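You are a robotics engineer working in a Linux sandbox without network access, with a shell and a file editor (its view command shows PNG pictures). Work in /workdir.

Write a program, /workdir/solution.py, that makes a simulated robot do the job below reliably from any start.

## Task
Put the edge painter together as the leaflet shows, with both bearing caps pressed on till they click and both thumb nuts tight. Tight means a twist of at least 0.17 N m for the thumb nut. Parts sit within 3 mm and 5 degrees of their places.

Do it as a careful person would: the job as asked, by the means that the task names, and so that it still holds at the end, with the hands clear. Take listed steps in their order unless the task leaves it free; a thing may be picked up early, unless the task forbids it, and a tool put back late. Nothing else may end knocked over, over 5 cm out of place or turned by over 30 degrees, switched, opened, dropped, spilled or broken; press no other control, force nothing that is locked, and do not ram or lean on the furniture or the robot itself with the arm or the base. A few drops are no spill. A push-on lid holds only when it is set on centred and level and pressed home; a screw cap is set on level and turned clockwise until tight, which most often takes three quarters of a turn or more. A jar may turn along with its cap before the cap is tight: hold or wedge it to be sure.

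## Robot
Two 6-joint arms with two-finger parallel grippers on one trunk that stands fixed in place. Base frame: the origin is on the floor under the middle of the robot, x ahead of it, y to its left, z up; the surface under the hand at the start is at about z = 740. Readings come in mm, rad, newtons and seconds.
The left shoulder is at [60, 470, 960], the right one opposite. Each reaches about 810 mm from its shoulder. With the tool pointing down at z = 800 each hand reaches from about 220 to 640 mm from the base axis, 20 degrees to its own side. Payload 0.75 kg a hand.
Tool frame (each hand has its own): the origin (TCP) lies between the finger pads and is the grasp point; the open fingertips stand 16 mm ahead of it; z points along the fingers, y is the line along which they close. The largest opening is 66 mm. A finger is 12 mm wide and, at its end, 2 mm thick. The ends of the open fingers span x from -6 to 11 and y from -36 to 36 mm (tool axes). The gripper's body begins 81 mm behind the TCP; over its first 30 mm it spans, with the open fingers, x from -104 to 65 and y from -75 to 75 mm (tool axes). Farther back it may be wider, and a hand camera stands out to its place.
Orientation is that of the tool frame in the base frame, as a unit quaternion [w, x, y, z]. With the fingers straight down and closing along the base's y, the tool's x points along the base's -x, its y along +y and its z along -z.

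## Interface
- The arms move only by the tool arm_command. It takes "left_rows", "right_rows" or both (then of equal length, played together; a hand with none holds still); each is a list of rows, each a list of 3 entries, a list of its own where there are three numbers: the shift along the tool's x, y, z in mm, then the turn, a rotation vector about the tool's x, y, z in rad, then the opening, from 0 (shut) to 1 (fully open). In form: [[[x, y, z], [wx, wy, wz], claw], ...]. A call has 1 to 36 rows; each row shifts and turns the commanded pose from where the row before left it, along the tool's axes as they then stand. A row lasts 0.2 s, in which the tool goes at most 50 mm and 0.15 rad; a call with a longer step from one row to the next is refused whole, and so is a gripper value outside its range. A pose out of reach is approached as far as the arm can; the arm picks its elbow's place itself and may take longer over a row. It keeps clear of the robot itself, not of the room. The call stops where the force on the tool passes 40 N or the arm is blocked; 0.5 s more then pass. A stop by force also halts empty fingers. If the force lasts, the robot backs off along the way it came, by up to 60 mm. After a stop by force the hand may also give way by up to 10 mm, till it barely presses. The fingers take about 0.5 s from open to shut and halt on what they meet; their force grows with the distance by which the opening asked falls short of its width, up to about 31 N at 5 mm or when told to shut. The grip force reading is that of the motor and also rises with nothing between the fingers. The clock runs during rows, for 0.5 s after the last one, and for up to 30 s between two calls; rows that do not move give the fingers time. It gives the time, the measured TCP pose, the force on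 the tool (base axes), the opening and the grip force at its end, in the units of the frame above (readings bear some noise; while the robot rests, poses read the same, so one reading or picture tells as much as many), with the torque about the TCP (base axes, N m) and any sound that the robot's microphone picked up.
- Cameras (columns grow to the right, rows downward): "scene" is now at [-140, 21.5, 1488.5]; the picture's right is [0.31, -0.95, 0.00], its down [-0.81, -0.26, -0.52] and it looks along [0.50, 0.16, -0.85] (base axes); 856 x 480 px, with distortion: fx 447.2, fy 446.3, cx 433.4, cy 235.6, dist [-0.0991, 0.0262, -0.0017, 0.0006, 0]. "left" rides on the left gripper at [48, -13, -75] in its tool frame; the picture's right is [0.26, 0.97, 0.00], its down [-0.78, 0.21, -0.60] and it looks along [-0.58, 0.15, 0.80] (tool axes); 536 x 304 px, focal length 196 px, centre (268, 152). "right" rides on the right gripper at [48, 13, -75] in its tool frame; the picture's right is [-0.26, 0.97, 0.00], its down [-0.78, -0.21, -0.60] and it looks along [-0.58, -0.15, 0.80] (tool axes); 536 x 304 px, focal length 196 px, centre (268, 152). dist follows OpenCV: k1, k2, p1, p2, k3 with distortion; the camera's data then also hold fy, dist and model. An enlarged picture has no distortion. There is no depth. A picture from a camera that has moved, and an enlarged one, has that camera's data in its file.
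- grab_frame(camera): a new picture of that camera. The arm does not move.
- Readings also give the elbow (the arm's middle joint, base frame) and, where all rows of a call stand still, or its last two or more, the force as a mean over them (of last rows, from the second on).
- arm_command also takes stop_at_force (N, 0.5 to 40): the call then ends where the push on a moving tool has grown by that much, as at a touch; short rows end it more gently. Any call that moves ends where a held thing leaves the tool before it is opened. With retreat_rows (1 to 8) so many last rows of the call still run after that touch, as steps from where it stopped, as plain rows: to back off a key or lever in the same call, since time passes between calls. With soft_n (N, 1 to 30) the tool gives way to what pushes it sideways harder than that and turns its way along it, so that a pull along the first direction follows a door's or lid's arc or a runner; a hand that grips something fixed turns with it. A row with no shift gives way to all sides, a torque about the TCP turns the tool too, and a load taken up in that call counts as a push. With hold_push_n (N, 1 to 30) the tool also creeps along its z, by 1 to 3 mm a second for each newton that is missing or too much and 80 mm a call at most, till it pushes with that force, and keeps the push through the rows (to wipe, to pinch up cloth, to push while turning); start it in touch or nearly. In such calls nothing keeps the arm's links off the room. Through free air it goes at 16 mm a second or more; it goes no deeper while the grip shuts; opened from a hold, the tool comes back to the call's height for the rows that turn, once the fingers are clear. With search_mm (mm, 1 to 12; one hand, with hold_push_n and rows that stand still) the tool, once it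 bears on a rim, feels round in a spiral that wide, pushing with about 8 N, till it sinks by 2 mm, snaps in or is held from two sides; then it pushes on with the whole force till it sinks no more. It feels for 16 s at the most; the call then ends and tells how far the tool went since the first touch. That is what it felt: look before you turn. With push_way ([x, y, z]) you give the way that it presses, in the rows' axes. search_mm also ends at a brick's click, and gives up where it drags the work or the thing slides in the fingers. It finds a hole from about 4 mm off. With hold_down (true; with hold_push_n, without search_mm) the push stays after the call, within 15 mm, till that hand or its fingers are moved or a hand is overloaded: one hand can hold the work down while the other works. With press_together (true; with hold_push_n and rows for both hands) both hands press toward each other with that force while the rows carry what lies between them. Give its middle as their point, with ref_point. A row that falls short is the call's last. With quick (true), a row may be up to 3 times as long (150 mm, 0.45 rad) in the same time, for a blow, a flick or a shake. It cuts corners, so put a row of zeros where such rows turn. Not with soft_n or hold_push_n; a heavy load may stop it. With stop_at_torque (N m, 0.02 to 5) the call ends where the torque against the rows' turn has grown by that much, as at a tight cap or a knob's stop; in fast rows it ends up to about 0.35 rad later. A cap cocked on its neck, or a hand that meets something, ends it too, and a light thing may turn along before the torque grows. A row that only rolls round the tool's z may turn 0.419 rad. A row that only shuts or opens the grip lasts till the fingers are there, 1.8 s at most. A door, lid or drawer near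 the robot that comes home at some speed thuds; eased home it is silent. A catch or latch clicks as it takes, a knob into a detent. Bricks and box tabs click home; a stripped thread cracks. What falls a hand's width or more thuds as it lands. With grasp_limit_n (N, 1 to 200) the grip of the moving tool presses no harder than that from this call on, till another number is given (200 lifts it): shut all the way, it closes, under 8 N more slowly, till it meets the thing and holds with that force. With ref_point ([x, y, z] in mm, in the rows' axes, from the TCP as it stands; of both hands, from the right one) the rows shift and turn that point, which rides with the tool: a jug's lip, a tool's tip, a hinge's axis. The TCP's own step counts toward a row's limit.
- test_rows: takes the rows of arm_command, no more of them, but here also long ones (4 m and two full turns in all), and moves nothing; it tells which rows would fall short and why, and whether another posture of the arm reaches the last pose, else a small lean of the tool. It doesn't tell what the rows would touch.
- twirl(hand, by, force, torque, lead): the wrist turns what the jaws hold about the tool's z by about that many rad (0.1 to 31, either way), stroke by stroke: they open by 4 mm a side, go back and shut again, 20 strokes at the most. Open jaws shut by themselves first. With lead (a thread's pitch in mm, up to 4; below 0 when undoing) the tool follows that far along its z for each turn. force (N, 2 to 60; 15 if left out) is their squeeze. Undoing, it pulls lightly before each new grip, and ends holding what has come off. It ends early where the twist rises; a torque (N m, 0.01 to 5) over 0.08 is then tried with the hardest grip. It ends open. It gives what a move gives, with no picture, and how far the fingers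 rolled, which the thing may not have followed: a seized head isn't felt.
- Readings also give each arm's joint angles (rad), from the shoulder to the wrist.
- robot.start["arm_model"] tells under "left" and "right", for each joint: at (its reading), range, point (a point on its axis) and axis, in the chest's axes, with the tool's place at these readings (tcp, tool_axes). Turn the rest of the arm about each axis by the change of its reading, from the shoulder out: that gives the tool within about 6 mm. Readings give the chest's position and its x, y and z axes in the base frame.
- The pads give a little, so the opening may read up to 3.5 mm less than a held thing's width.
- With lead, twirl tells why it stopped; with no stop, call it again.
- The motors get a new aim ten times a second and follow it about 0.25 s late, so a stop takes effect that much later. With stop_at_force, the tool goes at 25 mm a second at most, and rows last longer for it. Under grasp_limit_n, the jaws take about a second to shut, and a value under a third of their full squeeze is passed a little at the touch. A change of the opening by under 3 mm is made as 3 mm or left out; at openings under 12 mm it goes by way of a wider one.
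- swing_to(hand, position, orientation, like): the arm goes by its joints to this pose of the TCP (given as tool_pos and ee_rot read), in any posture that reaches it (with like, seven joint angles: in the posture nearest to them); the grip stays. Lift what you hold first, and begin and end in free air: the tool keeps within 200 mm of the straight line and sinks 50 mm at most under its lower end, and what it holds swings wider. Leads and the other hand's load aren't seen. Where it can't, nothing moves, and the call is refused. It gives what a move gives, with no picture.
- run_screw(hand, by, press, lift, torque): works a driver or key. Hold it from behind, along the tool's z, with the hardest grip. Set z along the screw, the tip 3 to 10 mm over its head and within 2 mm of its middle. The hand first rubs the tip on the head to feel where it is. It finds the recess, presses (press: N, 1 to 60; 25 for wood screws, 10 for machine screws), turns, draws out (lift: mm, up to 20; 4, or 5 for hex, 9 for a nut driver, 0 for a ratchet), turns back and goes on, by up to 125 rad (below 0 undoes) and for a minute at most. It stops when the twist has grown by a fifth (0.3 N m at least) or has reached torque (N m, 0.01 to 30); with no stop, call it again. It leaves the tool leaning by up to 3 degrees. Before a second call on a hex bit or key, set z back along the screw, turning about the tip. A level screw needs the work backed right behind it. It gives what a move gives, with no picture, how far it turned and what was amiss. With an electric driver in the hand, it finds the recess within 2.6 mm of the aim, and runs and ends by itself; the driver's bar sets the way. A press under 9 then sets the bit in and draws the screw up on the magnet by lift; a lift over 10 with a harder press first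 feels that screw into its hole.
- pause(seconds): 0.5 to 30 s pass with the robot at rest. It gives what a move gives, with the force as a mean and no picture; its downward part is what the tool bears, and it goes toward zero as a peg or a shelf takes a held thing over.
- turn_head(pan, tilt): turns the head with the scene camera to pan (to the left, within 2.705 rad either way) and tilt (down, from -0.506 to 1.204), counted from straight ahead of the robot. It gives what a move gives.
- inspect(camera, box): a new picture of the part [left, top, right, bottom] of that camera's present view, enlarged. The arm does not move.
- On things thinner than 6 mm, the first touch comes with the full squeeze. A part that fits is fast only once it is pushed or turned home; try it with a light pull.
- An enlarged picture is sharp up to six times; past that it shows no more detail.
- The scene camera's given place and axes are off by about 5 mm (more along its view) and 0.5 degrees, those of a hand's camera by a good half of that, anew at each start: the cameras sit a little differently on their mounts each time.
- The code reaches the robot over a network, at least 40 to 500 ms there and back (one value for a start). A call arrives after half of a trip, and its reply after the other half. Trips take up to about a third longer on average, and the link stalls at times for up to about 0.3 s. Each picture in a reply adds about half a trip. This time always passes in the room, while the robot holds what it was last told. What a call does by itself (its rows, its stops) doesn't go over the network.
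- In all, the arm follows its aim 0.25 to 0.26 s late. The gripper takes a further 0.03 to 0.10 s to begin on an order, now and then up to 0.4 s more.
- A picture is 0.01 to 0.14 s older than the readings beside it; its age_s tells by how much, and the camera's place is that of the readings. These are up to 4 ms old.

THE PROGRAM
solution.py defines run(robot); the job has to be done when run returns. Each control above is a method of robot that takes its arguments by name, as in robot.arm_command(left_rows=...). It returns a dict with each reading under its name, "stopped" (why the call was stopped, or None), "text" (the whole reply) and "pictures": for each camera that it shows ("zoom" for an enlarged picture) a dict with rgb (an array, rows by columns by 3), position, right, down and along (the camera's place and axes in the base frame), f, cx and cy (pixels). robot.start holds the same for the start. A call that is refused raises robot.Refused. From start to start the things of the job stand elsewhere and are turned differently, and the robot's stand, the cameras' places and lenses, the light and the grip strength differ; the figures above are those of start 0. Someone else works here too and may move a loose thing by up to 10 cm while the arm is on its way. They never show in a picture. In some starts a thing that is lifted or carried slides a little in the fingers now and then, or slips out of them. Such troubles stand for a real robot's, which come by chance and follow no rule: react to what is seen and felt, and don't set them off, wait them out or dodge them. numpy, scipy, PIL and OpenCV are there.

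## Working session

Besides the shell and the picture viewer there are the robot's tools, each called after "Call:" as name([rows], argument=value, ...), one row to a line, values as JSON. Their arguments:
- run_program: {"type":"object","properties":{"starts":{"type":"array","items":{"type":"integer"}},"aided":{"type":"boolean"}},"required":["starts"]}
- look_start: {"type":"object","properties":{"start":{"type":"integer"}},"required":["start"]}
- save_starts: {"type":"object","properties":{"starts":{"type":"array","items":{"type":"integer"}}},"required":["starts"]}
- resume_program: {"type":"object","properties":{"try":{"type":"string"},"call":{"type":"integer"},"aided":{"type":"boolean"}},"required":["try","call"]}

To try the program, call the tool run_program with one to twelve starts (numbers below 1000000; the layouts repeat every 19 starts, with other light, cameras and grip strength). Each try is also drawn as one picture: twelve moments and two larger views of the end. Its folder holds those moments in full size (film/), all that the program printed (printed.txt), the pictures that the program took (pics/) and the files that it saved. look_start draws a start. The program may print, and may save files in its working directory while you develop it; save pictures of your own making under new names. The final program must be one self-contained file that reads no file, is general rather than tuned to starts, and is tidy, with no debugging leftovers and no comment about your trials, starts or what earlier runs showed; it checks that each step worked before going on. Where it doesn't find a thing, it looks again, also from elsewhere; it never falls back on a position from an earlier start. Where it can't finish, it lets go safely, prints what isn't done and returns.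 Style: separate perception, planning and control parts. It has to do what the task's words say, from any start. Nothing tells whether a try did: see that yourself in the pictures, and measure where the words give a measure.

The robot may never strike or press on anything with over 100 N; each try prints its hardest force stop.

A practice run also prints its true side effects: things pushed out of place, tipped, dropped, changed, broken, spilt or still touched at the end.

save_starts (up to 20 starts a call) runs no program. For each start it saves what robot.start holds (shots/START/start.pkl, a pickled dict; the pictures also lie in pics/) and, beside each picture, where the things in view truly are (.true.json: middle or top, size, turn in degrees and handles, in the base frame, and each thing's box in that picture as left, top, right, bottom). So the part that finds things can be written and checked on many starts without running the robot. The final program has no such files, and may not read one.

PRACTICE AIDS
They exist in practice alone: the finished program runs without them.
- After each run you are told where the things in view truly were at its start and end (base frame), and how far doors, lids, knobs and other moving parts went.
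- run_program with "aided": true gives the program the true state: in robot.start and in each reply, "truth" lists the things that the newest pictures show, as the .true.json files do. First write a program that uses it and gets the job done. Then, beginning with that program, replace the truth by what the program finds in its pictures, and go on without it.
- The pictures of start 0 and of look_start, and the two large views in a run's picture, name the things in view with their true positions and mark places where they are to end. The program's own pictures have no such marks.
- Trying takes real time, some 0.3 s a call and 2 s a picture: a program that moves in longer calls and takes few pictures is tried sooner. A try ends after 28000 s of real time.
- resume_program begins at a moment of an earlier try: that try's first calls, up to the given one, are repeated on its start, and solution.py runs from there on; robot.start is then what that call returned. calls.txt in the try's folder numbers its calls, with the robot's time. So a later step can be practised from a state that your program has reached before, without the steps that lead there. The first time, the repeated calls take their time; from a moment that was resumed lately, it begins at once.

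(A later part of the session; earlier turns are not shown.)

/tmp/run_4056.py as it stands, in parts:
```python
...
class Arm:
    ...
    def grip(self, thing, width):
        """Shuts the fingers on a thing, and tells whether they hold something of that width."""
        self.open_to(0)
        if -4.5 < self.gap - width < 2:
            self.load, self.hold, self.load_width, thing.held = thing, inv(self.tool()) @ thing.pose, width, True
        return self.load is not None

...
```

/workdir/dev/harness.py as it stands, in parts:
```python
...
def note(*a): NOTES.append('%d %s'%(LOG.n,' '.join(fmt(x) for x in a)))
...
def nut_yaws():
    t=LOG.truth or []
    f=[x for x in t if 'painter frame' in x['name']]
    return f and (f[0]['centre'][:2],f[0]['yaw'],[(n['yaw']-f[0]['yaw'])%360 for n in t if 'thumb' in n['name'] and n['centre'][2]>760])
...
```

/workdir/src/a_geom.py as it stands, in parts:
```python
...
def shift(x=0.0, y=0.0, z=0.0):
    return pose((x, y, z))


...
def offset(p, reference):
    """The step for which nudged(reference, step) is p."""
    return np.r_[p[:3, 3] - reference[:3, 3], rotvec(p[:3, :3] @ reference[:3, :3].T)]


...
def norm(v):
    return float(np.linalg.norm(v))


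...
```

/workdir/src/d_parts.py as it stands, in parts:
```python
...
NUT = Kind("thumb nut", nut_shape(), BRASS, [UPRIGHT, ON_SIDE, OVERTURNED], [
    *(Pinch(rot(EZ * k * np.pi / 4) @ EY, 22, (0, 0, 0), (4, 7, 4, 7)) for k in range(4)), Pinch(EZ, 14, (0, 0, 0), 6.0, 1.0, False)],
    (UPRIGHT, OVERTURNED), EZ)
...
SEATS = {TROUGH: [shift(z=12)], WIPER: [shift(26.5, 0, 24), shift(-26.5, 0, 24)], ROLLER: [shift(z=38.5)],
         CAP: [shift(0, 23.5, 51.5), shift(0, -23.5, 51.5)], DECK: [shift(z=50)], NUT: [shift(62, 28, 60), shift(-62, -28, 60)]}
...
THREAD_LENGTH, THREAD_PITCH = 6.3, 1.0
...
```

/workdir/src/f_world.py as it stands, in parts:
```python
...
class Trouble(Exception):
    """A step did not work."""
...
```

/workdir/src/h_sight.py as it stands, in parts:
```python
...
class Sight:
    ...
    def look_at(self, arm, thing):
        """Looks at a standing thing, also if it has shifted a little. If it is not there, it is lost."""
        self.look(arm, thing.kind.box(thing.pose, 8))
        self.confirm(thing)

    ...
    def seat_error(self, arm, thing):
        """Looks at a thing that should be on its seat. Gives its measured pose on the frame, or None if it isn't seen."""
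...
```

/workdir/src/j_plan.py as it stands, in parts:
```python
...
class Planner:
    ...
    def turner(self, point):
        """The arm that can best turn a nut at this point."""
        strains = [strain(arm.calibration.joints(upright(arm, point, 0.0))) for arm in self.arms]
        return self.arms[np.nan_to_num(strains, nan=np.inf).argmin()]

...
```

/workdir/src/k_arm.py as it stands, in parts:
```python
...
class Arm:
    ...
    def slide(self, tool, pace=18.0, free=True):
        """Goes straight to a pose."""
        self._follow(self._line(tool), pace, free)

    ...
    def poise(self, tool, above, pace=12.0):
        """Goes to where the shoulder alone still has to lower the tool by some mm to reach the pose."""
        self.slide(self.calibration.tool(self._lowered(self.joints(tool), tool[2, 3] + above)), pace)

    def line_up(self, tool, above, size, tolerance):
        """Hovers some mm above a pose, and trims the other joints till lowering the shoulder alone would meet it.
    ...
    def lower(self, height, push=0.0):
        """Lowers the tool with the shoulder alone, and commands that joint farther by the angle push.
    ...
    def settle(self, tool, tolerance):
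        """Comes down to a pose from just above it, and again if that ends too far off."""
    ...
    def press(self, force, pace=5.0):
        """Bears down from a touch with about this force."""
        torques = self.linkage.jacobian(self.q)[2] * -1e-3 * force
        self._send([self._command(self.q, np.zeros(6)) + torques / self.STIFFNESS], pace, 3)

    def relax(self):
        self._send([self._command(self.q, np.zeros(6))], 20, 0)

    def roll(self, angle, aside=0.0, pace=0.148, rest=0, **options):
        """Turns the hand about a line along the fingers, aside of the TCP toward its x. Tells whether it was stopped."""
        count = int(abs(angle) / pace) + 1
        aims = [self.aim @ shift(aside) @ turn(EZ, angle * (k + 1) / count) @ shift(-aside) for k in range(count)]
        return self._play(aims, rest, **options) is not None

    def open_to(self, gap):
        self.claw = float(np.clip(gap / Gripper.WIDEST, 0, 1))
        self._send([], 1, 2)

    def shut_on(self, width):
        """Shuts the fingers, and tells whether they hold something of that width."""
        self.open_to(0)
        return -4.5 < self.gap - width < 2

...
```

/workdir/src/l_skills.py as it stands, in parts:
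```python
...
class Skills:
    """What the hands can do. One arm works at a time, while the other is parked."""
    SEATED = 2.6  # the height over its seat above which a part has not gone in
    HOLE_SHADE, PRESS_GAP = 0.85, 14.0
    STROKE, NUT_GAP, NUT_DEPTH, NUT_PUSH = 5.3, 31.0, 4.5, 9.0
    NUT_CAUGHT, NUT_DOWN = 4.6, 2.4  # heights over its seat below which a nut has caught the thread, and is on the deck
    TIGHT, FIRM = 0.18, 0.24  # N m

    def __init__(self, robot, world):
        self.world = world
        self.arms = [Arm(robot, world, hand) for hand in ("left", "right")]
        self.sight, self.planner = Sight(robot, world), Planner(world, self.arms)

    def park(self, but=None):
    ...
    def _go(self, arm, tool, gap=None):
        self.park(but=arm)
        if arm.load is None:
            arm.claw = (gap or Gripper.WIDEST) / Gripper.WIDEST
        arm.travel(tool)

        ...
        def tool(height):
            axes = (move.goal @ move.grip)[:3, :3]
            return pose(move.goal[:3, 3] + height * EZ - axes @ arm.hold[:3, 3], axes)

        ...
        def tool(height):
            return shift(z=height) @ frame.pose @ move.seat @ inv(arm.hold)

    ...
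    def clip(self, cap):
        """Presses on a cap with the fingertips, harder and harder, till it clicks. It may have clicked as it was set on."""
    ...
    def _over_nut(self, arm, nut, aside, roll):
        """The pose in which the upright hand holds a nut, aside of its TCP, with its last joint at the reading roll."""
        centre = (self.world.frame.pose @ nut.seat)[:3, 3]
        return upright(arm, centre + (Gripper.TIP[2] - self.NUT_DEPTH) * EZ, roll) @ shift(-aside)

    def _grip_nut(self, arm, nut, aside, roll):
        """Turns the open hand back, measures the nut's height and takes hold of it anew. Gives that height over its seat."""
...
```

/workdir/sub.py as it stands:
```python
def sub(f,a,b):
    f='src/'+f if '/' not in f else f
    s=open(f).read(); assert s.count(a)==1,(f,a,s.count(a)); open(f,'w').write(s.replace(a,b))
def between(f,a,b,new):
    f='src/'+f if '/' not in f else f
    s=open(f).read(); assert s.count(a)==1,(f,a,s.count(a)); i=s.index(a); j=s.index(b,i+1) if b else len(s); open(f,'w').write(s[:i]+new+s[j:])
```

```bash
cd /workdir && cat src/m_job.py; cat dev/harness.py | head -150; cat mk.sh final.sh
```

```text
# ======================================================================== the job

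class Job:
    """The leaflet's steps in their order. After any trouble the arms back out, and the step begins anew with a look round."""
    HEAD_POSES = ((0.0, 0.85), (0.15, 0.95), (-0.15, 0.75))
    PATIENCE = 20

    def __init__(self, robot):
        self.robot, self.world = robot, World()
        self.skills = Skills(robot, self.world)
        self.sight, self.planner = self.skills.sight, self.skills.planner
        world = self.world
        self.parts = [world.frame, world.trough, world.wiper, world.roller, *world.caps, world.deck, *world.nuts]
        self.head_poses = itertools.cycle(self.HEAD_POSES)

    def _look_round(self, needed):
        """Brings the world up to date, and makes sure that the needed things are found."""
        self.skills.park()
        if self.world.mat is None:
            pan, tilt = next(self.head_poses)
            self.robot.turn_head(pan=pan, tilt=tilt)
        self.sight.survey()
        for arm in self.skills.arms:
            if not arm.calibrated:
                self.skills.calibrate(arm)
        if any(thing in needed for thing in self.world.lost()):
            self.skills.sweep()
        for thing in self.world.lost():
            if thing in needed:
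                raise Trouble("the %s is nowhere to be seen" % thing.kind.name)

    def _bring_frame(self):
        """Clears the frame's way and drags it to where the arms can build on it."""
        for _ in range(8):
            move, path, in_way = self.planner.drag()
            if move is None:
                return
            if not in_way:
                self.skills.drag(move)
            elif in_way[0].examined:
                self.skills.transfer(self.planner.next_move(in_way[0], False, path))
            else:
                self.skills.examine(in_way[0])

    def _free_hands(self, direct=False):
        """Puts down what a hand still holds; if direct, on its seat."""
        for arm in self.skills.arms:
            if arm.load is not None:
                if self.world.frame.pose is None:
                    self._look_round([self.world.frame])
                self.skills.transfer(self.planner.next_move(arm.load, direct))

    def _prepare(self, frame):
        self._free_hands()
        self._look_round(self.world.things if frame.failures < 2 else [frame])
        self._bring_frame()

    def _bare_trough(self):
        """Takes the wiper off a trough that has left its place."""
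        trough, wiper = self.world.trough, self.world.wiper
        if trough.loose and wiper.loose and WIPER.shape.clearance(TROUGH.shape, inv(wiper.pose) @ trough.pose) < 2:
            self.skills.transfer(self.planner.next_move(wiper, False))

    def _install(self, thing):
        trough = self.world.trough
        if thing.held:
            self._free_hands(direct=thing.failures % 2 == 1)
        else:
            self._free_hands()
            self._look_round([self.world.frame, thing, self.world.wiper])
        if thing.kind is WIPER and thing.failures:
            self.skills.check_seat(trough)
        self._bare_trough()
        for _ in range(6):
            if thing.seat is None:
                if not thing.examined:
                    self.skills.examine(thing)
                self.skills.transfer(self.planner.next_move(thing))
        if thing.seat is None:
            raise Trouble("the %s does not get to its place" % thing.kind.name)
        if thing.kind is WIPER:
            self.skills.check_seat(trough)
        self.skills.check_seat(thing)
        if thing.kind is CAP:
            self.skills.clip(thing)
            self.skills.check_seat(thing)
        if thing.kind is NUT:
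            self.skills.screw(thing)

    def _recover(self, thing, trouble):
        """Backs out after a trouble. If the same has gone wrong twice running, the thing is sought anew."""
        print("Trouble:", trouble)
        note("TROUBLE", trouble)
        if trouble == thing.last_trouble and thing.loose:
            thing.miss()
        thing.last_trouble, thing.failures = trouble, thing.failures + 1
        self.skills.withdraw()

    def unfinished(self):
        """The parts that are not done, in the leaflet's order. After a pop the caps have to be pressed again."""
        if self.world.heard("pop"):
            for cap in self.world.caps:
                cap.done, cap.failures = False, cap.failures + 1
        return [thing for thing in self.parts if not thing.done]

    def assemble(self):
        while self.unfinished():
            thing = self.unfinished()[0]
            if thing.failures >= self.PATIENCE:
                raise Trouble("too much went wrong with the " + thing.kind.name)
            try:
                (self._prepare if thing.kind is FRAME else self._install)(thing)
                thing.done = True
            except Trouble as trouble:
                self._recover(thing, str(trouble))

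    def leave(self):
        """Puts down what a hand still holds, and takes the hands clear."""
        with contextlib.suppress(Trouble):
            self._free_hands()
        for arm in self.skills.arms:
            with contextlib.suppress(Trouble):
                arm.park()


def run(robot):
    job = Job(robot)
    try:
        job.assemble()
    except Trouble as trouble:
        print("Giving up:", trouble)
    job.leave()
    missing = [thing.kind.name for thing in job.unfinished()]
    print("Not done: " + ", ".join(missing) if missing else "The edge painter is put together.")
class Log:
    def __init__(s,robot): s.r=robot; s.log=[]; s.start=robot.start; s.n=0; s.Refused=robot.Refused; s.clock=0; s.truth=robot.start.get('truth')
    def __getattr__(s,n):
        def f(**k):
            try: r=getattr(s.r,n)(**k)
            except s.Refused as e: s.n+=1;note('REFUSED',n,e);raise
            s.n+=1; s.clock=r.get('clock',s.clock)
            if r.get('truth'): s.truth=r['truth']
            extra={a:b for a,b in r.items() if a not in s.start and not a.endswith('mean force') and a not in ('stopped','text','pictures','taken','stops so far') and 'allow a turn' not in a and 'times;' not in a and not a.startswith('stopped in')}
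            if extra or r.get('stopped'): note('EXTRA',n,r.get('stopped'),extra)
            s.log.append((s.n,n,k,{a:(b if a!='pictures' else {c:{x:y for x,y in p.items() if x!='rgb'} for c,p in b.items()}) for a,b in r.items()}))
            return r
        return f
LOG=None;LOOKS=[];NOTES=[]
def fmt(a):
    if isinstance(a,np.ndarray) and a.shape==(6,): return '[%s | %s]'%(' '.join('%.1f'%x for x in a[:3]),' '.join('%.1f'%x for x in a[3:]/DEG))
    if isinstance(a,(float,np.floating)): return '%.2f'%a
    return str(a).replace('\n',' ; ')
def note(*a): NOTES.append('%d %s'%(LOG.n,' '.join(fmt(x) for x in a)))
def draw(pic,cam,bodies):
    im=np.ascontiguousarray(np.clip(255*(pic.rgb[...,::-1].clip(0)/255)**0.7,0,255).astype('u1'))
    t=Traces(pic,cam,bodies,4)
    if len(t.body):
        gap,tr=t.match(np.zeros(len(t.body)),0.9)
        for p,w in zip(t.pixels,tr):
            cv2.circle(im,tuple(int(v) for v in np.round(p*16)),12,(0,255,0) if w>0.4 else (0,0,255),-1,cv2.LINE_AA,4)
    return im
def hook():
    look,measure,transfer,drag=Sight.look,Sight._measure,Skills.transfer,Skills.drag
    def look2(s,arm,*a,**k):
        before=arm.calibration.state.copy();t0=time.time()
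        rec=dict(hand=arm.hand,mount=arm.mount,gap=arm.gap,hold=arm.hold if arm.load else None,held=s.world.things.index(arm.load) if arm.load else None,things=[(t.kind.name,t.pose,t.covariance,t.seat,t.held) for t in s.world.things],mat=s.world.mat)
        try: look(s,arm,*a,**k)
        finally:
            cam=s.camera;bodies=[Body(MAT,s.world.mat)]+list(s.bodies.values())
            note('look',arm.hand,offset(arm.tool(),arm.calibration.tool(arm.q,before)),'sup %.2f n %d'%(cam.support,cam.count),' '.join('%s%d'%(t.kind.name.split()[-1][:2],100*b.support) for t,b in s.bodies.items() if b.count>=20),'%.1fs'%(time.time()-t0))
            cv2.imwrite('L%03d.jpg'%LOG.n,np.hstack([draw(p,cam,bodies) for p in s.pictures]))
            LOOKS.append(dict(rec,n=LOG.n,q=arm.q.copy(),cam=cam.pose,cov=cam.covariance))
    def measure2(s,thing,body,camera,*wide):
        b=measure(s,thing,body,camera,*wide)
        rest=[Body(x.shape,x.pose) for t,x in s.bodies.items() if t is not thing]
        cv2.imwrite('L%03d.jpg'%LOG.n,np.hstack([draw(p,camera,[Body(MAT,s.world.mat),b]+rest) for p in s.pictures]))
        return b
    def describe(m):
        th=m.thing;t=m.taking(th.pose);g=m.goal@m.grip
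        note('MOVE',th.kind.name,m.arm.hand,'w%d lean %d>%d skew %d'%(m.width,np.degrees(np.arccos(min(1,-t[2,2]))),np.degrees(np.arccos(min(1,-g[2,2]))),m.skew/DEG),th.pose[:2,3].round(),'->',m.goal[:2,3].round(),'seat' if m.seat is not None else '')
    def transfer2(s,m): describe(m);transfer(s,m)
    def drag2(s,m): describe(m);drag(s,m)
    Sight.look,Sight._measure,Skills.transfer,Skills.drag=look2,measure2,transfer2,drag2
main=run
def run(robot):
    global LOG
    LOG=Log(robot);hook();t0=time.time()
    try: main(LOG)
    except Exception:
        import traceback;note(traceback.format_exc());print(traceback.format_exc()[-700:])
    finally:
        print('calls',LOG.n,'clock %.0f real %.0f'%(LOG.clock,time.time()-t0))
        open('notes.txt','w').write('\n'.join(NOTES)+'\n')
        pickle.dump(LOG.log,open('log.pkl','wb'));pickle.dump(LOOKS,open('looks.pkl','wb'))
import io,base64
def _kinds(): return {k:v for k,v in globals().items() if isinstance(v,Kind)}
class _P(pickle.Pickler):
    def persistent_id(s,o):
        if isinstance(o,Log): return 'robot'
        if isinstance(o,(Picture,itertools.cycle)): return 'none'
        if isinstance(o,Kind): return next((k for k,v in _kinds().items() if v is o),None)
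        if isinstance(o,type) and o.__name__ in globals() and globals()[o.__name__] is o: return o.__name__
class _U(pickle.Unpickler):
    def persistent_load(s,i): return LOG if i=='robot' else None if i=='none' else globals()[i]
def save_state(job):
    sight=job.sight;keep=sight.pictures,sight.camera,sight.bodies;sight.pictures=sight.camera=sight.bodies=None
    try:
        with open('state_%d.pkl'%LOG.n,'wb') as f: _P(f).dump(job)
    except Exception as e: note('no state',e)
    sight.pictures,sight.camera,sight.bodies=keep
STATE=None;JOB=None
def hook_job():
    install,init,screw,insert=Job._install,Job.__init__,Skills.screw,Skills._insert
    def install2(s,thing):
        if thing.done: return
        save_state(s);note('STATE',thing.kind.name);install(s,thing)
    def init2(s,robot):
        global JOB
        JOB=s
        if STATE is None: return init(s,robot)
        s.__dict__.update(_U(io.BytesIO(base64.b64decode(STATE[1]))).load().__dict__);s.head_poses=itertools.cycle(s.HEAD_POSES);s.world.sounds='';s.world.leaflet_line=170;LOG.n=STATE[0]
    def screw2(s,nut): save_state(JOB);note('STATE screw');r=screw(s,nut);LOG.grab_frame(camera=[a for a in s.arms if not a.parked][0].hand);note('  final yaw',nut_yaws());return r
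    def insert2(s,m): save_state(JOB);note('STATE insert');insert(s,m)
    Job._install,Job.__init__,Skills.screw,Skills._insert=install2,init2,screw2,insert2
    prepare=Job._prepare
    Job._prepare=lambda s,f: None if STATE else prepare(s,f)
hook_job()
def nut_yaws():
    t=LOG.truth or []
    f=[x for x in t if 'painter frame' in x['name']]
    return f and (f[0]['centre'][:2],f[0]['yaw'],[(n['yaw']-f[0]['yaw'])%360 for n in t if 'thumb' in n['name'] and n['centre'][2]>760])
def hook_nut():
    grip,shut=Skills._grip_nut,Arm.shut_on
    def grip2(s,*a):
        h=grip(s,*a);note('  yaw',nut_yaws());return h
    def shut2(s,w):
        r=shut(s,w);note('  shut',s.gap,LOG.log[-1][3].get(s.hand+'_finger_force'));return r
    Skills._grip_nut,Arm.shut_on=grip2,shut2
hook_nut()
#!/bin/bash
cat src/[a-z]_*.py dev/truth.py dev/harness.py "$@" > solution.py; python3 -m py_compile solution.py
#!/bin/bash
python3 - <<'PY'
import glob,re
s=''.join(open(f).read() for f in sorted(glob.glob('/workdir/src/[a-z]_*.py')))
s=re.sub(r'(?m)^\s*?note\(.*\n','',s) if False else ''.join(l for l in s.splitlines(True) if not l.lstrip().startswith('note('))
s=re.sub(r'\n+(# =====)',r'\n\n\n\1',s)
s=re.sub(r'\n{4,}','\n\n\n',s)
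s=re.sub(r'(?m)(?<=[^\n])\n+(class |def )',lambda m:'\n\n\n'+m.group(1),s)
s=re.sub(r'(?m)^(# =====.*)\n\n\n',r'\1\n\n',s)
open('/workdir/solution.py','w').write(s)
PY
python3 -m py_compile solution.py && cp solution.py old/final_$(date +%H%M).py
```

```bash
cd /workdir && ls runs | tail -20; grep -n -A70 "STATE screw" runs/045_start131/notes.txt | cut -c1-150 | head -90
```

```text
042_start118
042_start119
042_start120
042_start121
042_start122
042_start123
042_start124
042_start125
043_start114
043_start126
043_start127
043_start128
044_start129
044_start130
044_start131
044_start132
045_start129
045_start130
045_start131
045_start132
522:655 STATE screw
523-662 look right [-0.9 -0.5 0.2 | 0.1 -0.2 -0.0] sup 0.75 n 3125 fr74 nu81 1.0s
524-662    measured 0.75 0.75 0.00
525-668 look right [0.3 0.1 -0.2 | -0.0 0.1 0.0] sup 0.73 n 1867 fr71 nu83 0.9s
526-668    measured 0.71 0.72 0.00
527-668    measured 0.77 0.77 0.78
528-668 seated thumb nut [0.1 -0.5 -1.0 | 1.8 0.2 -0.5] 0.77 348
529-668 lined up 0 0.80 2.30
530-671 lined up 2 0.91 3.04
531-673 settled [-0.2 -1.2 0.8 | 0.3 -0.1 0.1]
532-674 at nut [-0.4 -1.0 1.6 | 0.3 -0.1 0.1] 5.32
533-675   shut 20.60 20.30
534-675   yaw ([381.0, 46.0], -91.0, [227.0])
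535-677 stroke False 2.64 20.60
536-682 look right [-0.2 0.0 -0.2 | 0.0 -0.0 -0.0] sup 0.73 n 1826 fr72 nu85 1.1s
537-682    measured 0.72 0.73 0.00
538-682    measured 0.76 0.77 0.77
539-682 seated thumb nut [-0.1 -0.3 -0.3 | 2.0 0.1 0.3] 0.76 316
540-683 lined up 1 0.39 1.89
541-684 at nut [-0.0 0.4 2.1 | -0.1 -0.1 -0.0] 4.16
542-685   shut 20.60 20.40
543-685   yaw ([381.0, 46.0], -91.0, [284.0])
544-686 stroke False 2.64 20.60
545-691 look right [-0.2 -0.2 -0.2 | -0.0 0.1 -0.1] sup 0.73 n 1851 fr71 nu84 0.9s
546-691    measured 0.72 0.72 0.00
547-691    measured 0.75 0.75 0.77
548-691 seated thumb nut [-0.0 -0.1 0.1 | 2.0 0.2 0.5] 0.75 348
549-693 lined up 2 0.75 4.18
550-694 lined up 0 0.53 4.60
551-696 settled [-0.1 -0.0 0.7 | 0.1 0.0 -0.1]
552-697 at nut [0.0 -0.1 0.7 | 0.1 0.0 -0.1] 3.44
553-698   shut 20.60 21.10
554-698   yaw ([381.0, 46.0], -92.0, [343.0])
555-699 stroke False 2.65 20.60
556-704 look right [0.1 -0.2 -0.0 | -0.0 0.1 -0.1] sup 0.74 n 1774 fr71 nu86 0.9s
557-704    measured 0.71 0.72 0.00
558-704    measured 0.78 0.77 0.80
559-704 seated thumb nut [-0.1 0.1 -0.2 | 1.9 -0.2 0.3] 0.78 348
560-705 lined up 1 0.95 -0.71
561-706 at nut [1.0 0.3 1.7 | -0.4 0.4 -0.2] 2.44
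562-707   shut 20.60 20.70
563-707   yaw ([380.0, 46.0], -92.0, [41.0])
564-708 stroke False 2.65 20.60
565-713 look right [0.1 0.0 -0.0 | 0.0 0.1 -0.0] sup 0.74 n 1752 fr72 nu86 0.9s
566-713    measured 0.72 0.72 0.00
567-713    measured 0.77 0.77 0.78
568-713 seated thumb nut [-0.0 -0.1 0.1 | 2.0 -0.2 -0.8] 0.77 346
569-714 lined up 1 0.88 -0.36
570-715 at nut [0.3 0.6 -0.5 | -0.4 0.5 -0.5] 1.68
571-716   shut 20.60 21.00
572-716   yaw ([380.0, 46.0], -92.0, [101.0])
573-717 stroke False 2.65 20.60
574-722 look right [0.1 -0.1 -0.0 | -0.0 -0.0 -0.0] sup 0.74 n 1715 fr72 nu86 0.9s
575-722    measured 0.72 0.73 0.00
576-722    measured 0.76 0.76 0.77
577-722 seated thumb nut [-0.0 -0.1 -0.2 | 1.6 0.5 -0.4] 0.76 348
578-725 lined up 3 0.82 -2.33
579-727 lined up 0 0.74 4.63
580-729 settled [0.4 -0.3 -1.8 | -0.5 0.3 -0.9]
581-730 at nut [1.1 0.1 0.2 | -0.5 0.3 -1.1] 0.67
582-731   shut 20.60 21.20
583-731   yaw ([380.0, 46.0], -92.0, [161.0])
584-732 stroke False 2.66 20.60
585-737 look right [-0.0 0.0 -0.0 | -0.0 0.1 -0.1] sup 0.74 n 1704 fr71 nu86 0.9s
586-737    measured 0.72 0.72 0.00
587-737    measured 0.78 0.77 0.78
588-737 seated thumb nut [0.2 -0.7 0.6 | 0.8 -1.1 -0.9] 0.78 290
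589-739 lined up 2 0.66 0.27
590-740 at nut [1.1 -0.1 0.4 | -0.6 0.5 -0.8] 0.61
591-741   shut 20.60 20.90
592-741   yaw ([380.0, 46.0], -93.0, [221.0])
--
661:821 STATE screw
662-824 look left [0.1 -0.0 0.6 | -0.1 -0.1 0.1] sup 0.77 n 1353 fr78 cr66 0.9s
663-830 look left [0.1 0.0 -0.1 | 0.0 0.1 -0.1] sup 0.78 n 810 fr78 cr54 0.9s
664-830    measured 0.77 0.76 0.77
665-830 seated thumb nut [0.6 -0.4 -0.0 | 0.7 -1.7 0.4] 0.77 298
666-830 lined up 0 0.71 1.04
667-831 at nut [0.3 -0.3 1.2 | -0.2 -0.1 0.1] 6.25
668-832   shut 20.60 21.10
669-832   yaw ([378.0, 45.0], -93.0, [176.0, 212.0])
670-834 stroke False -2.65 20.60
671-839 look left [0.3 0.0 0.4 | -0.0 0.0 0.0] sup 0.78 n 807 fr77 cr49 0.8s
672-839    measured 0.79 0.79 0.00
673-839 seated thumb nut [0.5 -0.4 -0.0 | 1.1 -1.4 0.2] 0.79 298
674-839 lined up 0 0.71 1.08
675-840 at nut [0.4 -1.8 1.3 | 0.1 0.1 -0.0] 5.40
676-841   shut 20.60 21.40
677-841   yaw ([378.0, 45.0], -93.0, [235.0, 213.0])
678-843 stroke False -2.65 20.60
```

```bash
cd /workdir && grep -n "NUT\b\|THREAD\|REST_HEIGHT\|ENTRY" src/d_parts.py | head -30; grep -n -B2 -A22 "^class Gripper" src/*.py | head -80; grep -n -A14 "def turner" src/j_plan.py; grep -n -A10 "^def upright" src/*.py
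```

```text
232:NUT = Kind("thumb nut", nut_shape(), BRASS, [UPRIGHT, ON_SIDE, OVERTURNED], [
238:         CAP: [shift(0, 23.5, 51.5), shift(0, -23.5, 51.5)], DECK: [shift(z=50)], NUT: [shift(62, 28, 60), shift(-62, -28, 60)]}
239:ENTRY = {TROUGH: 33.5, WIPER: 10.0, ROLLER: 10.0, CAP: 6.5, DECK: 15.0, NUT: 12.0}  # height over the seat at which it meets the frame
240:THREAD_LENGTH, THREAD_PITCH = 6.3, 1.0
241:REST_HEIGHT = {CAP: 1.5, NUT: THREAD_LENGTH}  # height over the seat at which it rests till it is fastened
src/d_parts.py-116-
src/d_parts.py-117-
src/d_parts.py:118:class Gripper:
src/d_parts.py-119-    """The hand, in the axes of its tool."""
src/d_parts.py-120-    TIP, TIP_HALF_WIDTH, WIDEST = np.array([4.1, 0.0, 15.35]), 4.7, 66.0
src/d_parts.py-121-    _shapes = {}
src/d_parts.py-122-
src/d_parts.py-123-    @classmethod
src/d_parts.py-124-    def shape(cls, gap):
src/d_parts.py-125-        gap = round(gap * 5) / 5
src/d_parts.py-126-        if gap not in cls._shapes:
src/d_parts.py-127-            shape = cls._shapes[gap] = Shape(1.5)
src/d_parts.py-128-            for side in (1, -1):
src/d_parts.py-129-                cls._add_finger(shape, side, gap)
src/d_parts.py-130-            shape.block((-104, -75, -120), (65, 75, -81), 25)
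src/d_parts.py-131-            shape.block((30, -30, -81), (62, 30, -65), 25)
src/d_parts.py-132-            shape.block((-50, -50, -250), (50, 50, -120))
src/d_parts.py-133-        return cls._shapes[gap]
src/d_parts.py-134-
src/d_parts.py-135-    @staticmethod
src/d_parts.py-136-    def _add_finger(shape, side, gap):
src/d_parts.py-137-        def point(x, z, thickness=0.0):
src/d_parts.py-138-            return np.array([x, side * (gap / 2 - 0.2 + 0.098 * (15.35 - z) + thickness), z])
src/d_parts.py-139-
src/d_parts.py-140-        front, back, heel = point(8.7, 15.35), point(-0.55, 15.35), point(-21.95, -45)
229:    def turner(self, point):
230-        """The arm that can best turn a nut at this point."""
231-        strains = [strain(arm.calibration.joints(upright(arm, point, 0.0))) for arm in self.arms]
232-        return self.arms[np.nan_to_num(strains, nan=np.inf).argmin()]
233-
234-    def _views(self, arm, targets, distance, lean):
235-        """Poses above all things in which the arm's camera looks at the targets from this far, and their strains."""
236-        count = len(targets)
237-        axes = (Rotation.from_rotvec(self.random.normal(0, lean * DEG, (count, 3)) * (1, 1, 0))
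238-                * Rotation.from_rotvec(self.random.uniform(-np.pi, np.pi, (count, 1)) * EZ)).as_matrix() @ OVERTURNED[:3, :3]
239-        tools = poses(targets - (axes @ apply(arm.mount, np.reshape(distance, (-1, 1)) * EZ)[..., None])[..., 0], axes)
240-        q, skin = arm.calibration.rough_joints(tools), apply(tools, Gripper.shape(Gripper.WIDEST).skin[::3])
241-        good = arm.linkage.allows(q, 0.15) & (skin[..., 2].min(1) > World.ABOVE_ALL - 8) & (self.world.room(skin).min(1) > 30)
242-        return tools[good], strain(q[good])
243-
src/j_plan.py:39:def upright(arm, point, roll):
src/j_plan.py-40-    """The pose of the tool at a point, pointing straight down, in which its last joint reads roll."""
src/j_plan.py-41-    tool = pose(point, OVERTURNED[:3, :3])
src/j_plan.py-42-    return tool @ turn(EZ, arm.linkage.side * (np.nan_to_num(arm.calibration.joints(tool)[5]) - roll))
src/j_plan.py-43-
src/j_plan.py-44-
src/j_plan.py-45-class Planner:
src/j_plan.py-46-    """Chooses arms, grips, resting places and views."""
src/j_plan.py-47-    TRANSFER, STEEPEST, SKEWS = 6.0, 53 * DEG, np.array([-16, -8, 8, 16, 0]) * DEG
src/j_plan.py-48-    PROBES = np.vstack([corners((-104, -75, -120), (65, 75, -81)), corners((-24, -50, -53), (25, 50, -37))])
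src/j_plan.py-49-
```

```bash
cd /workdir && for r in runs/041_start* runs/045_start*; do grep -h "at nut" $r/notes.txt; done | python3 -c "
import sys,re,numpy as np
A=[]
for l in sys.stdin:
    v=[float(x) for x in re.findall(r'-?\d+\.\d+',l)]
    A.append(v)
A=np.array(A);print(len(A));
for p in (50,90,99,100): print(p,np.percentile(np.abs(A[:,:3]),p,axis=0))
print(A[np.abs(A[:,:3]).max(1)>3])
"; grep -h -A3 "STATE screw" runs/04[15]_start*/notes.txt | head -5; sed -n '/STATE screw/,$p' runs/041_start88/notes.txt | grep -v "measured\|look\|lined\|settled" | cut -c1-140 | head -90
```

```text
334
50 [0.5 0.5 1. ]
90 [1.3 1.3 2.2]
99 [2.401 2.234 3.767]
100 [ 6.7  2.8 11.5]
[[ 1.4   0.8   3.1  -0.1  -0.2  -0.2   5.5 ]
 [ 0.7  -1.7   3.6  -0.2  -0.1   0.    6.07]
 [ 0.4  -1.7   3.2   0.3   0.1  -0.7   0.49]
 [ 2.2   2.3   3.8   0.1  -0.1  -0.4   4.06]
 [ 0.1   0.9  -3.3  -0.3   0.3  -0.6   3.27]
 [ 1.2   1.    3.1   0.2  -0.2  -0.8   1.51]
 [ 1.3  -2.3   3.7   0.1   0.4  -1.    0.95]
 [ 2.5   2.    5.7  -0.1  -0.    0.    5.82]
 [ 1.4   1.3   3.1   0.    0.1  -0.6   3.36]
 [ 1.   -2.8   5.9  -0.7  -0.6   0.6   0.3 ]
 [ 6.7   1.   11.5   0.2  -1.7  -0.1   0.73]
 [ 0.7  -1.9   3.2   0.1   0.3  -1.4   0.29]]
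516 STATE screw
519 look left [0.1 0.3 -0.2 | -0.0 0.1 0.1] sup 0.78 n 2174 fr74 cr77 1.2s
519    measured 0.74 0.75 0.00
525 look left [-0.1 -0.2 0.2 | 0.0 -0.1 0.0] sup 0.77 n 1336 fr75 cr77 1.2s
--
443 STATE screw
452 seated thumb nut [-0.2 0.3 -0.2 | 0.4 -1.5 -0.2] 0.80 314
465 at nut [0.7 -1.7 3.6 | -0.2 -0.1 0.0] 6.07
466   shut 20.50 24.20
466   yaw ([399.0, 100.0], -96.0, [99.0])
468 stroke False -2.64 0.04 20.50
473 seated thumb nut [-0.3 0.4 0.1 | 0.2 -1.4 0.3] 0.79 310
481 at nut [0.3 -0.6 0.1 | -0.0 -0.1 -0.1] 5.29
482   shut 20.50 23.80
482   yaw ([399.0, 100.0], -96.0, [156.0])
484 stroke False -2.64 0.02 20.50
489 seated thumb nut [-0.2 0.4 0.0 | 1.0 -1.1 0.9] 0.78 316
491 at nut [-0.9 0.0 0.3 | 0.4 0.5 -0.3] 4.45
492   shut 20.50 24.40
492   yaw ([399.0, 100.0], -96.0, [214.0])
493 stroke False -2.64 0.03 20.50
498 seated thumb nut [-0.2 0.4 -0.1 | 0.7 -1.6 0.3] 0.78 300
500 at nut [-0.2 -0.8 1.9 | 0.5 0.7 -0.9] 3.49
501   shut 20.50 23.50
501   yaw ([399.0, 101.0], -96.0, [273.0])
502 stroke False -2.65 0.04 20.50
507 seated thumb nut [-0.1 0.3 0.0 | 0.6 -1.4 1.0] 0.78 318
517 at nut [0.2 -0.4 -0.2 | 0.1 0.1 -1.2] 2.65
518   shut 20.50 24.10
518   yaw ([399.0, 101.0], -97.0, [334.0])
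519 stroke False -2.66 -0.01 20.50
524 seated thumb nut [-0.2 0.3 0.1 | 0.8 -1.3 1.0] 0.79 316
526 at nut [0.5 -0.6 1.7 | 0.2 0.5 -0.7] 1.89
527   shut 20.50 23.60
527   yaw ([399.0, 101.0], -97.0, [33.0])
528 stroke False -2.65 0.04 20.50
533 seated thumb nut [-0.3 0.5 -0.0 | 0.8 -1.4 1.3] 0.77 316
538 at nut [0.1 -2.1 1.1 | -0.5 -0.1 -1.7] 1.03
539   shut 20.50 23.40
539   yaw ([400.0, 101.0], -98.0, [95.0])
540 stroke False -2.68 0.04 20.50
545 seated thumb nut [-0.3 0.4 -0.0 | 0.8 -1.3 0.4] 0.77 314
552 at nut [0.8 -1.5 -0.1 | 0.2 0.3 -1.7] 0.18
553   shut 20.50 24.20
553   yaw ([402.0, 101.0], -99.0, [155.0])
555 stroke True 0.18 0.00 0.00
560 sought frame [9.1 5.5 0.0 | -0.0 -0.1 -10.2] 0.15 0.77 257
560 seated thumb nut [0.0 0.0 -0.0 | 0.0 0.0 0.0] 0.00 0
560 TROUBLE the thumb nut is not on its stud
563 STATE thumb nut
571 seated thumb nut [-0.4 1.0 -1.5 | -1.1 -1.4 -0.3] 0.76 286
571 STATE screw
581 seated thumb nut [-0.6 0.1 0.5 | 0.4 -0.6 0.9] 0.79 246
587 at nut [0.5 -0.2 1.0 | 0.3 0.4 0.1] 0.65
588   shut 20.50 23.90
588   yaw ([410.0, 106.0], -109.0, [85.0])
590 stroke True 1.72 0.05 10.10
595 seated thumb nut [0.3 0.5 -1.2 | -1.0 0.4 -0.0] 0.76 206
599 at nut [-0.2 0.3 0.2 | 0.6 0.9 0.3] 0.00
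600   shut 20.90 24.10
600   yaw ([411.0, 109.0], -110.0, [78.0])
602 stroke True 2.49 0.00 20.50
607 seated thumb nut [-0.4 0.1 0.5 | 0.7 -0.9 -0.0] 0.79 246
608 at nut [0.4 -0.1 0.1 | 0.5 0.6 -0.2] 0.51
609   shut 20.90 23.90
609   yaw ([411.0, 109.0], -111.0, [79.0])
610 firmed False 1.64 0.05 20.90
615 seated thumb nut [-0.3 -0.1 0.1 | 0.8 -0.3 -0.8] 0.76 238
617 at nut [0.6 -0.4 1.7 | 0.4 0.5 0.2] 0.60
618   shut 20.90 24.30
618   yaw ([411.0, 109.0], -111.0, [78.0])
619 firmed False 1.66 0.06 20.90
622   final yaw ([411.0, 109.0], -111.0, [78.0])
622 STATE thumb nut
626 MOVE thumb nut left w22 lean 14>14 skew 0 [ 294. -127.] -> [415.  41.] seat
637   shut 20.50 24.00
639 hold thumb nut [-0.0 0.1 0.2 | 0.0 1.0 -0.1] 0.72 214
641 STATE insert
645 hold thumb nut [0.0 -0.0 -0.1 | -0.2 -0.5 -0.0] 0.80 212
649 hold thumb nut [0.1 0.0 -0.1 | -0.0 -0.4 -0.0] 0.78 212
652 lowered thumb nut [-0.4 0.4 -5.1 | 0.1 0.7 0.2]
654 lowered thumb nut [-0.7 0.1 -0.3 | 0.1 0.7 0.1]
659 seated thumb nut [0.1 -0.1 0.4 | 0.3 -1.0 0.0] 0.80 222
659 STATE screw
669 seated thumb nut [-0.5 -0.4 0.1 | 1.1 -1.3 -0.1] 0.81 314
670 at nut [-0.5 0.2 -0.8 | 0.4 0.3 0.4] 6.39
671   shut 20.90 23.70
671   yaw ([411.0, 109.0], -111.0, [307.0, 78.0])
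673 stroke False -2.63 0.06 20.50
678 seated thumb nut [-0.5 -0.5 -0.0 | 0.8 -1.8 0.7] 0.79 316
680 at nut [-0.1 0.1 -0.3 | 0.6 0.2 0.2] 5.54
681   shut 20.50 23.90
681   yaw ([411.0, 109.0], -111.0, [13.0, 78.0])
683 stroke False -2.64 0.03 20.50
688 seated thumb nut [-0.5 -0.5 0.1 | 0.5 -1.5 0.5] 0.80 316
```

```bash
cd /workdir && grep -n -A8 "^def nut_shape" src/d_parts.py && cat sub.py && python3 - <<'EOF'
from sub import *
between('src/l_skills.py' if False else 'l_skills.py' if False else 'src/l_skills.py', '    def _grip_nut(', '        arm.open_to(self.NUT_GAP)\n        arm.slide(arm.tool() @ shift(z=-30))', '@@@') if False else None
EOF
```

```text
86:def nut_shape():
87-    shape = Shape(0.8)
88-    shape.cylinder((0, 0, -7), (0, 0, 7), 10.8)
89-    for k in (1, -1):
90-        shape.ring(7 * k * EZ, k * EZ, 3.3, True)
91-    return shape
92-
93-
94-def mat_shape(whole):
def sub(f,a,b):
    f='src/'+f if '/' not in f else f
    s=open(f).read(); assert s.count(a)==1,(f,a,s.count(a)); open(f,'w').write(s.replace(a,b))
def between(f,a,b,new):
    f='src/'+f if '/' not in f else f
    s=open(f).read(); assert s.count(a)==1,(f,a,s.count(a)); i=s.index(a); j=s.index(b,i+1) if b else len(s); open(f,'w').write(s[:i]+new+s[j:])
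```

```bash
cd /workdir && python3 - <<'EOF'
from sub import *
sub('l_skills.py','''    STROKE, NUT_GAP, NUT_DEPTH, NUT_PUSH = 5.3, 31.0, 4.5, 9.0
''','''    LONG_STROKE, SHORT_STROKE = 5.3, 1.5
    NUT_GAP, NUT_DEPTH, NUT_CLEAR, NUT_PUSH = 31.0, 4.5, 17.0, 9.0
''')
between('l_skills.py','    def _grip_nut(',None,'''    def _nut_height(self, arm, nut, roll):
        """Turns the open hand back, and measures how high the nut stands over its seat."""
        home = SEATS[NUT][0][2, 3]
        arm.relax()
        arm.open_to(self.NUT_GAP)
        arm.roll(arm.linkage.side * (arm.q[5] - roll), pace=0.4, rest=1)
        place = self.sight.seat_error(arm, nut)
        if place is None or norm(place[:2, 3] - nut.seat[:2, 3]) > 3:
            raise Trouble("the thumb nut is not on its stud")
        nut.seat = shift(z=np.clip(place[2, 3], home, home + THREAD_LENGTH + 1) - nut.seat[2, 3]) @ nut.seat
        return nut.seat[2, 3] - home

    def _grip_nut(self, arm, nut, aside, roll):
        """Takes hold of a nut on its stud. Fingers that are not well round it first line up above it."""
        target = self._over_nut(arm, nut, aside, roll)
        miss = offset(arm.tool(), target)
        if norm(miss[:2]) > 5 or miss[2] > 7:
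            arm.poise(target, self.NUT_CLEAR)
            arm.line_up(target, self.NUT_CLEAR, 12, 1.0)
            if arm.lower(target[2, 3]) > 7:
                raise Trouble("the fingers do not get round the thumb nut")
        arm.line_up(target, 0.0, 12, 0.9)
        if abs(arm.tool()[2, 3] - target[2, 3]) > 2.2:
            arm.poise(target, 5.0)
            arm.settle(target, 0.9)
        arm.relax()
        note("at nut", offset(arm.tool(), target), nut.seat[2, 3] - SEATS[NUT][0][2, 3], miss)
        if not arm.shut_on(NUT.widths[0]):
            raise Trouble("the fingers missed the thumb nut on its stud")

    def screw(self, nut):
        """Runs a nut down its stud stroke by stroke, till it is on the deck and resists with the twist asked for.

        The strokes in which it may get tight are short, and hold it with the very middle of the fingertips.
        """
        arm = self.planner.turner((self.world.frame.pose @ nut.seat)[:3, 3])
        start, stopped, stops = arm.linkage.side * self.LONG_STROKE / 2, False, 0
        self._go(arm, shift(z=25) @ self._over_nut(arm, nut, 2.0, start), self.NUT_GAP)
        self.sight.look_at(arm, self.world.frame)
        for _ in range(20):
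            height = self._nut_height(arm, nut, start)
            free_turn = 0 if stopped else 2 * np.pi * (height - 0.5) / THREAD_PITCH
            aside, angle = (2.0, min(free_turn, self.LONG_STROKE)) if free_turn > 2 else (3.5, self.SHORT_STROKE)
            self._grip_nut(arm, nut, aside, start)
            if height > self.NUT_CAUGHT:
                arm.press(self.NUT_PUSH)
            stopped = arm.roll(angle, aside, stop_at_torque=self.TIGHT)
            note("stroke", angle, stopped, arm.q[5], arm.gap)
            stops += stopped and height < self.NUT_DOWN
            if stops == 2:
                break
            nut.seat = shift(z=-min(height, THREAD_PITCH * angle / (2 * np.pi)) * (not stopped)) @ nut.seat
        if not stops:
            raise Trouble("the thumb nut does not get tight")
        for _ in range(2):
            self._nut_height(arm, nut, start)
            self._grip_nut(arm, nut, 3.5, start)
            stopped = arm.roll(1.0, 3.5, stop_at_torque=self.FIRM)
            note("firmed", stopped, arm.q[5], arm.gap)
            if stopped:
                break
        arm.open_to(self.NUT_GAP)
        arm.slide(arm.tool() @ shift(z=-30))
''')
sub('dev/harness.py',"h=grip(s,*a);note('  yaw',nut_yaws());return h","grip(s,*a);note('  yaw',nut_yaws())")
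EOF
grep -n "\bSTROKE" src/*.py; ./mk.sh; cat chk.py | head -40; cat tr.sh
```

```text
import sys,glob,pickle,numpy as np,re
SEAT={'paint trough':[(0,0,763)],'paint wiper':[(26.5,0,775),(-26.5,0,775)],'paint roller':[(0,0,779)],'guide deck':[(0,0,798)],'bearing cap':[(0,23.5,792),(0,-23.5,792)],'thumb nut':[(62,28,800),(-62,-28,800)]}
for d in sorted(glob.glob('runs/%s_start*'%sys.argv[1]),key=lambda s:int(s.split('start')[1])):
    log=pickle.load(open(d+'/log.pkl','rb'));last={};heard=[]
    for n,name,k,r in log:
        if r.get('heard'): heard.append(r['heard'])
        T=r.get('truth') or [];f=[t for t in T if t['name']=='edge painter frame']
        if not f: continue
        f=f[0];a=np.radians(f['yaw']);R=np.array([[np.cos(a),np.sin(a)],[-np.sin(a),np.cos(a)]])
        for t in T:
            if t['name'] in SEAT:
                p=np.r_[R@(np.array(t['centre'][:2])-f['centre'][:2]),t['centre'][2]]
                e=[np.linalg.norm(p-s) for s in SEAT[t['name']]];k=int(np.argmin(e))
                turn=abs((t['yaw']-f['yaw']+90)%180-90) if t['name']!='thumb nut' else 0
                if e[k]<15: last[t['name'],k if len(e)>1 and 'wiper' not in t['name'] else 0]=(e[k],turn,t['tilt'] if 'roller' not in t['name'] else 0)
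    w=np.max(list(last.values()),0) if last else None
    notes=open(d+'/notes.txt').read()
    print(d[5:],'parts',len(last),'worst mm %.1f turn %d tilt %d'%tuple(w),'| heard',{h:heard.count(h) for h in set(heard)},'| firmed',re.findall(r'firmed (\w)',notes),'| troubles',notes.count('TROUBLE'))
#!/bin/bash
# tr.sh RUN: troubles, odd sounds, retries
for d in runs/$1*; do echo "== $d $(grep -c MOVE $d/notes.txt) moves, $(grep -c rubbed $d/notes.txt) rubs"; grep -E "TROUBLE|EXTRA|Error|REFUSED|survey misses" $d/notes.txt | grep -vE "torque grew|'snap'" | cut -c1-150; done
```

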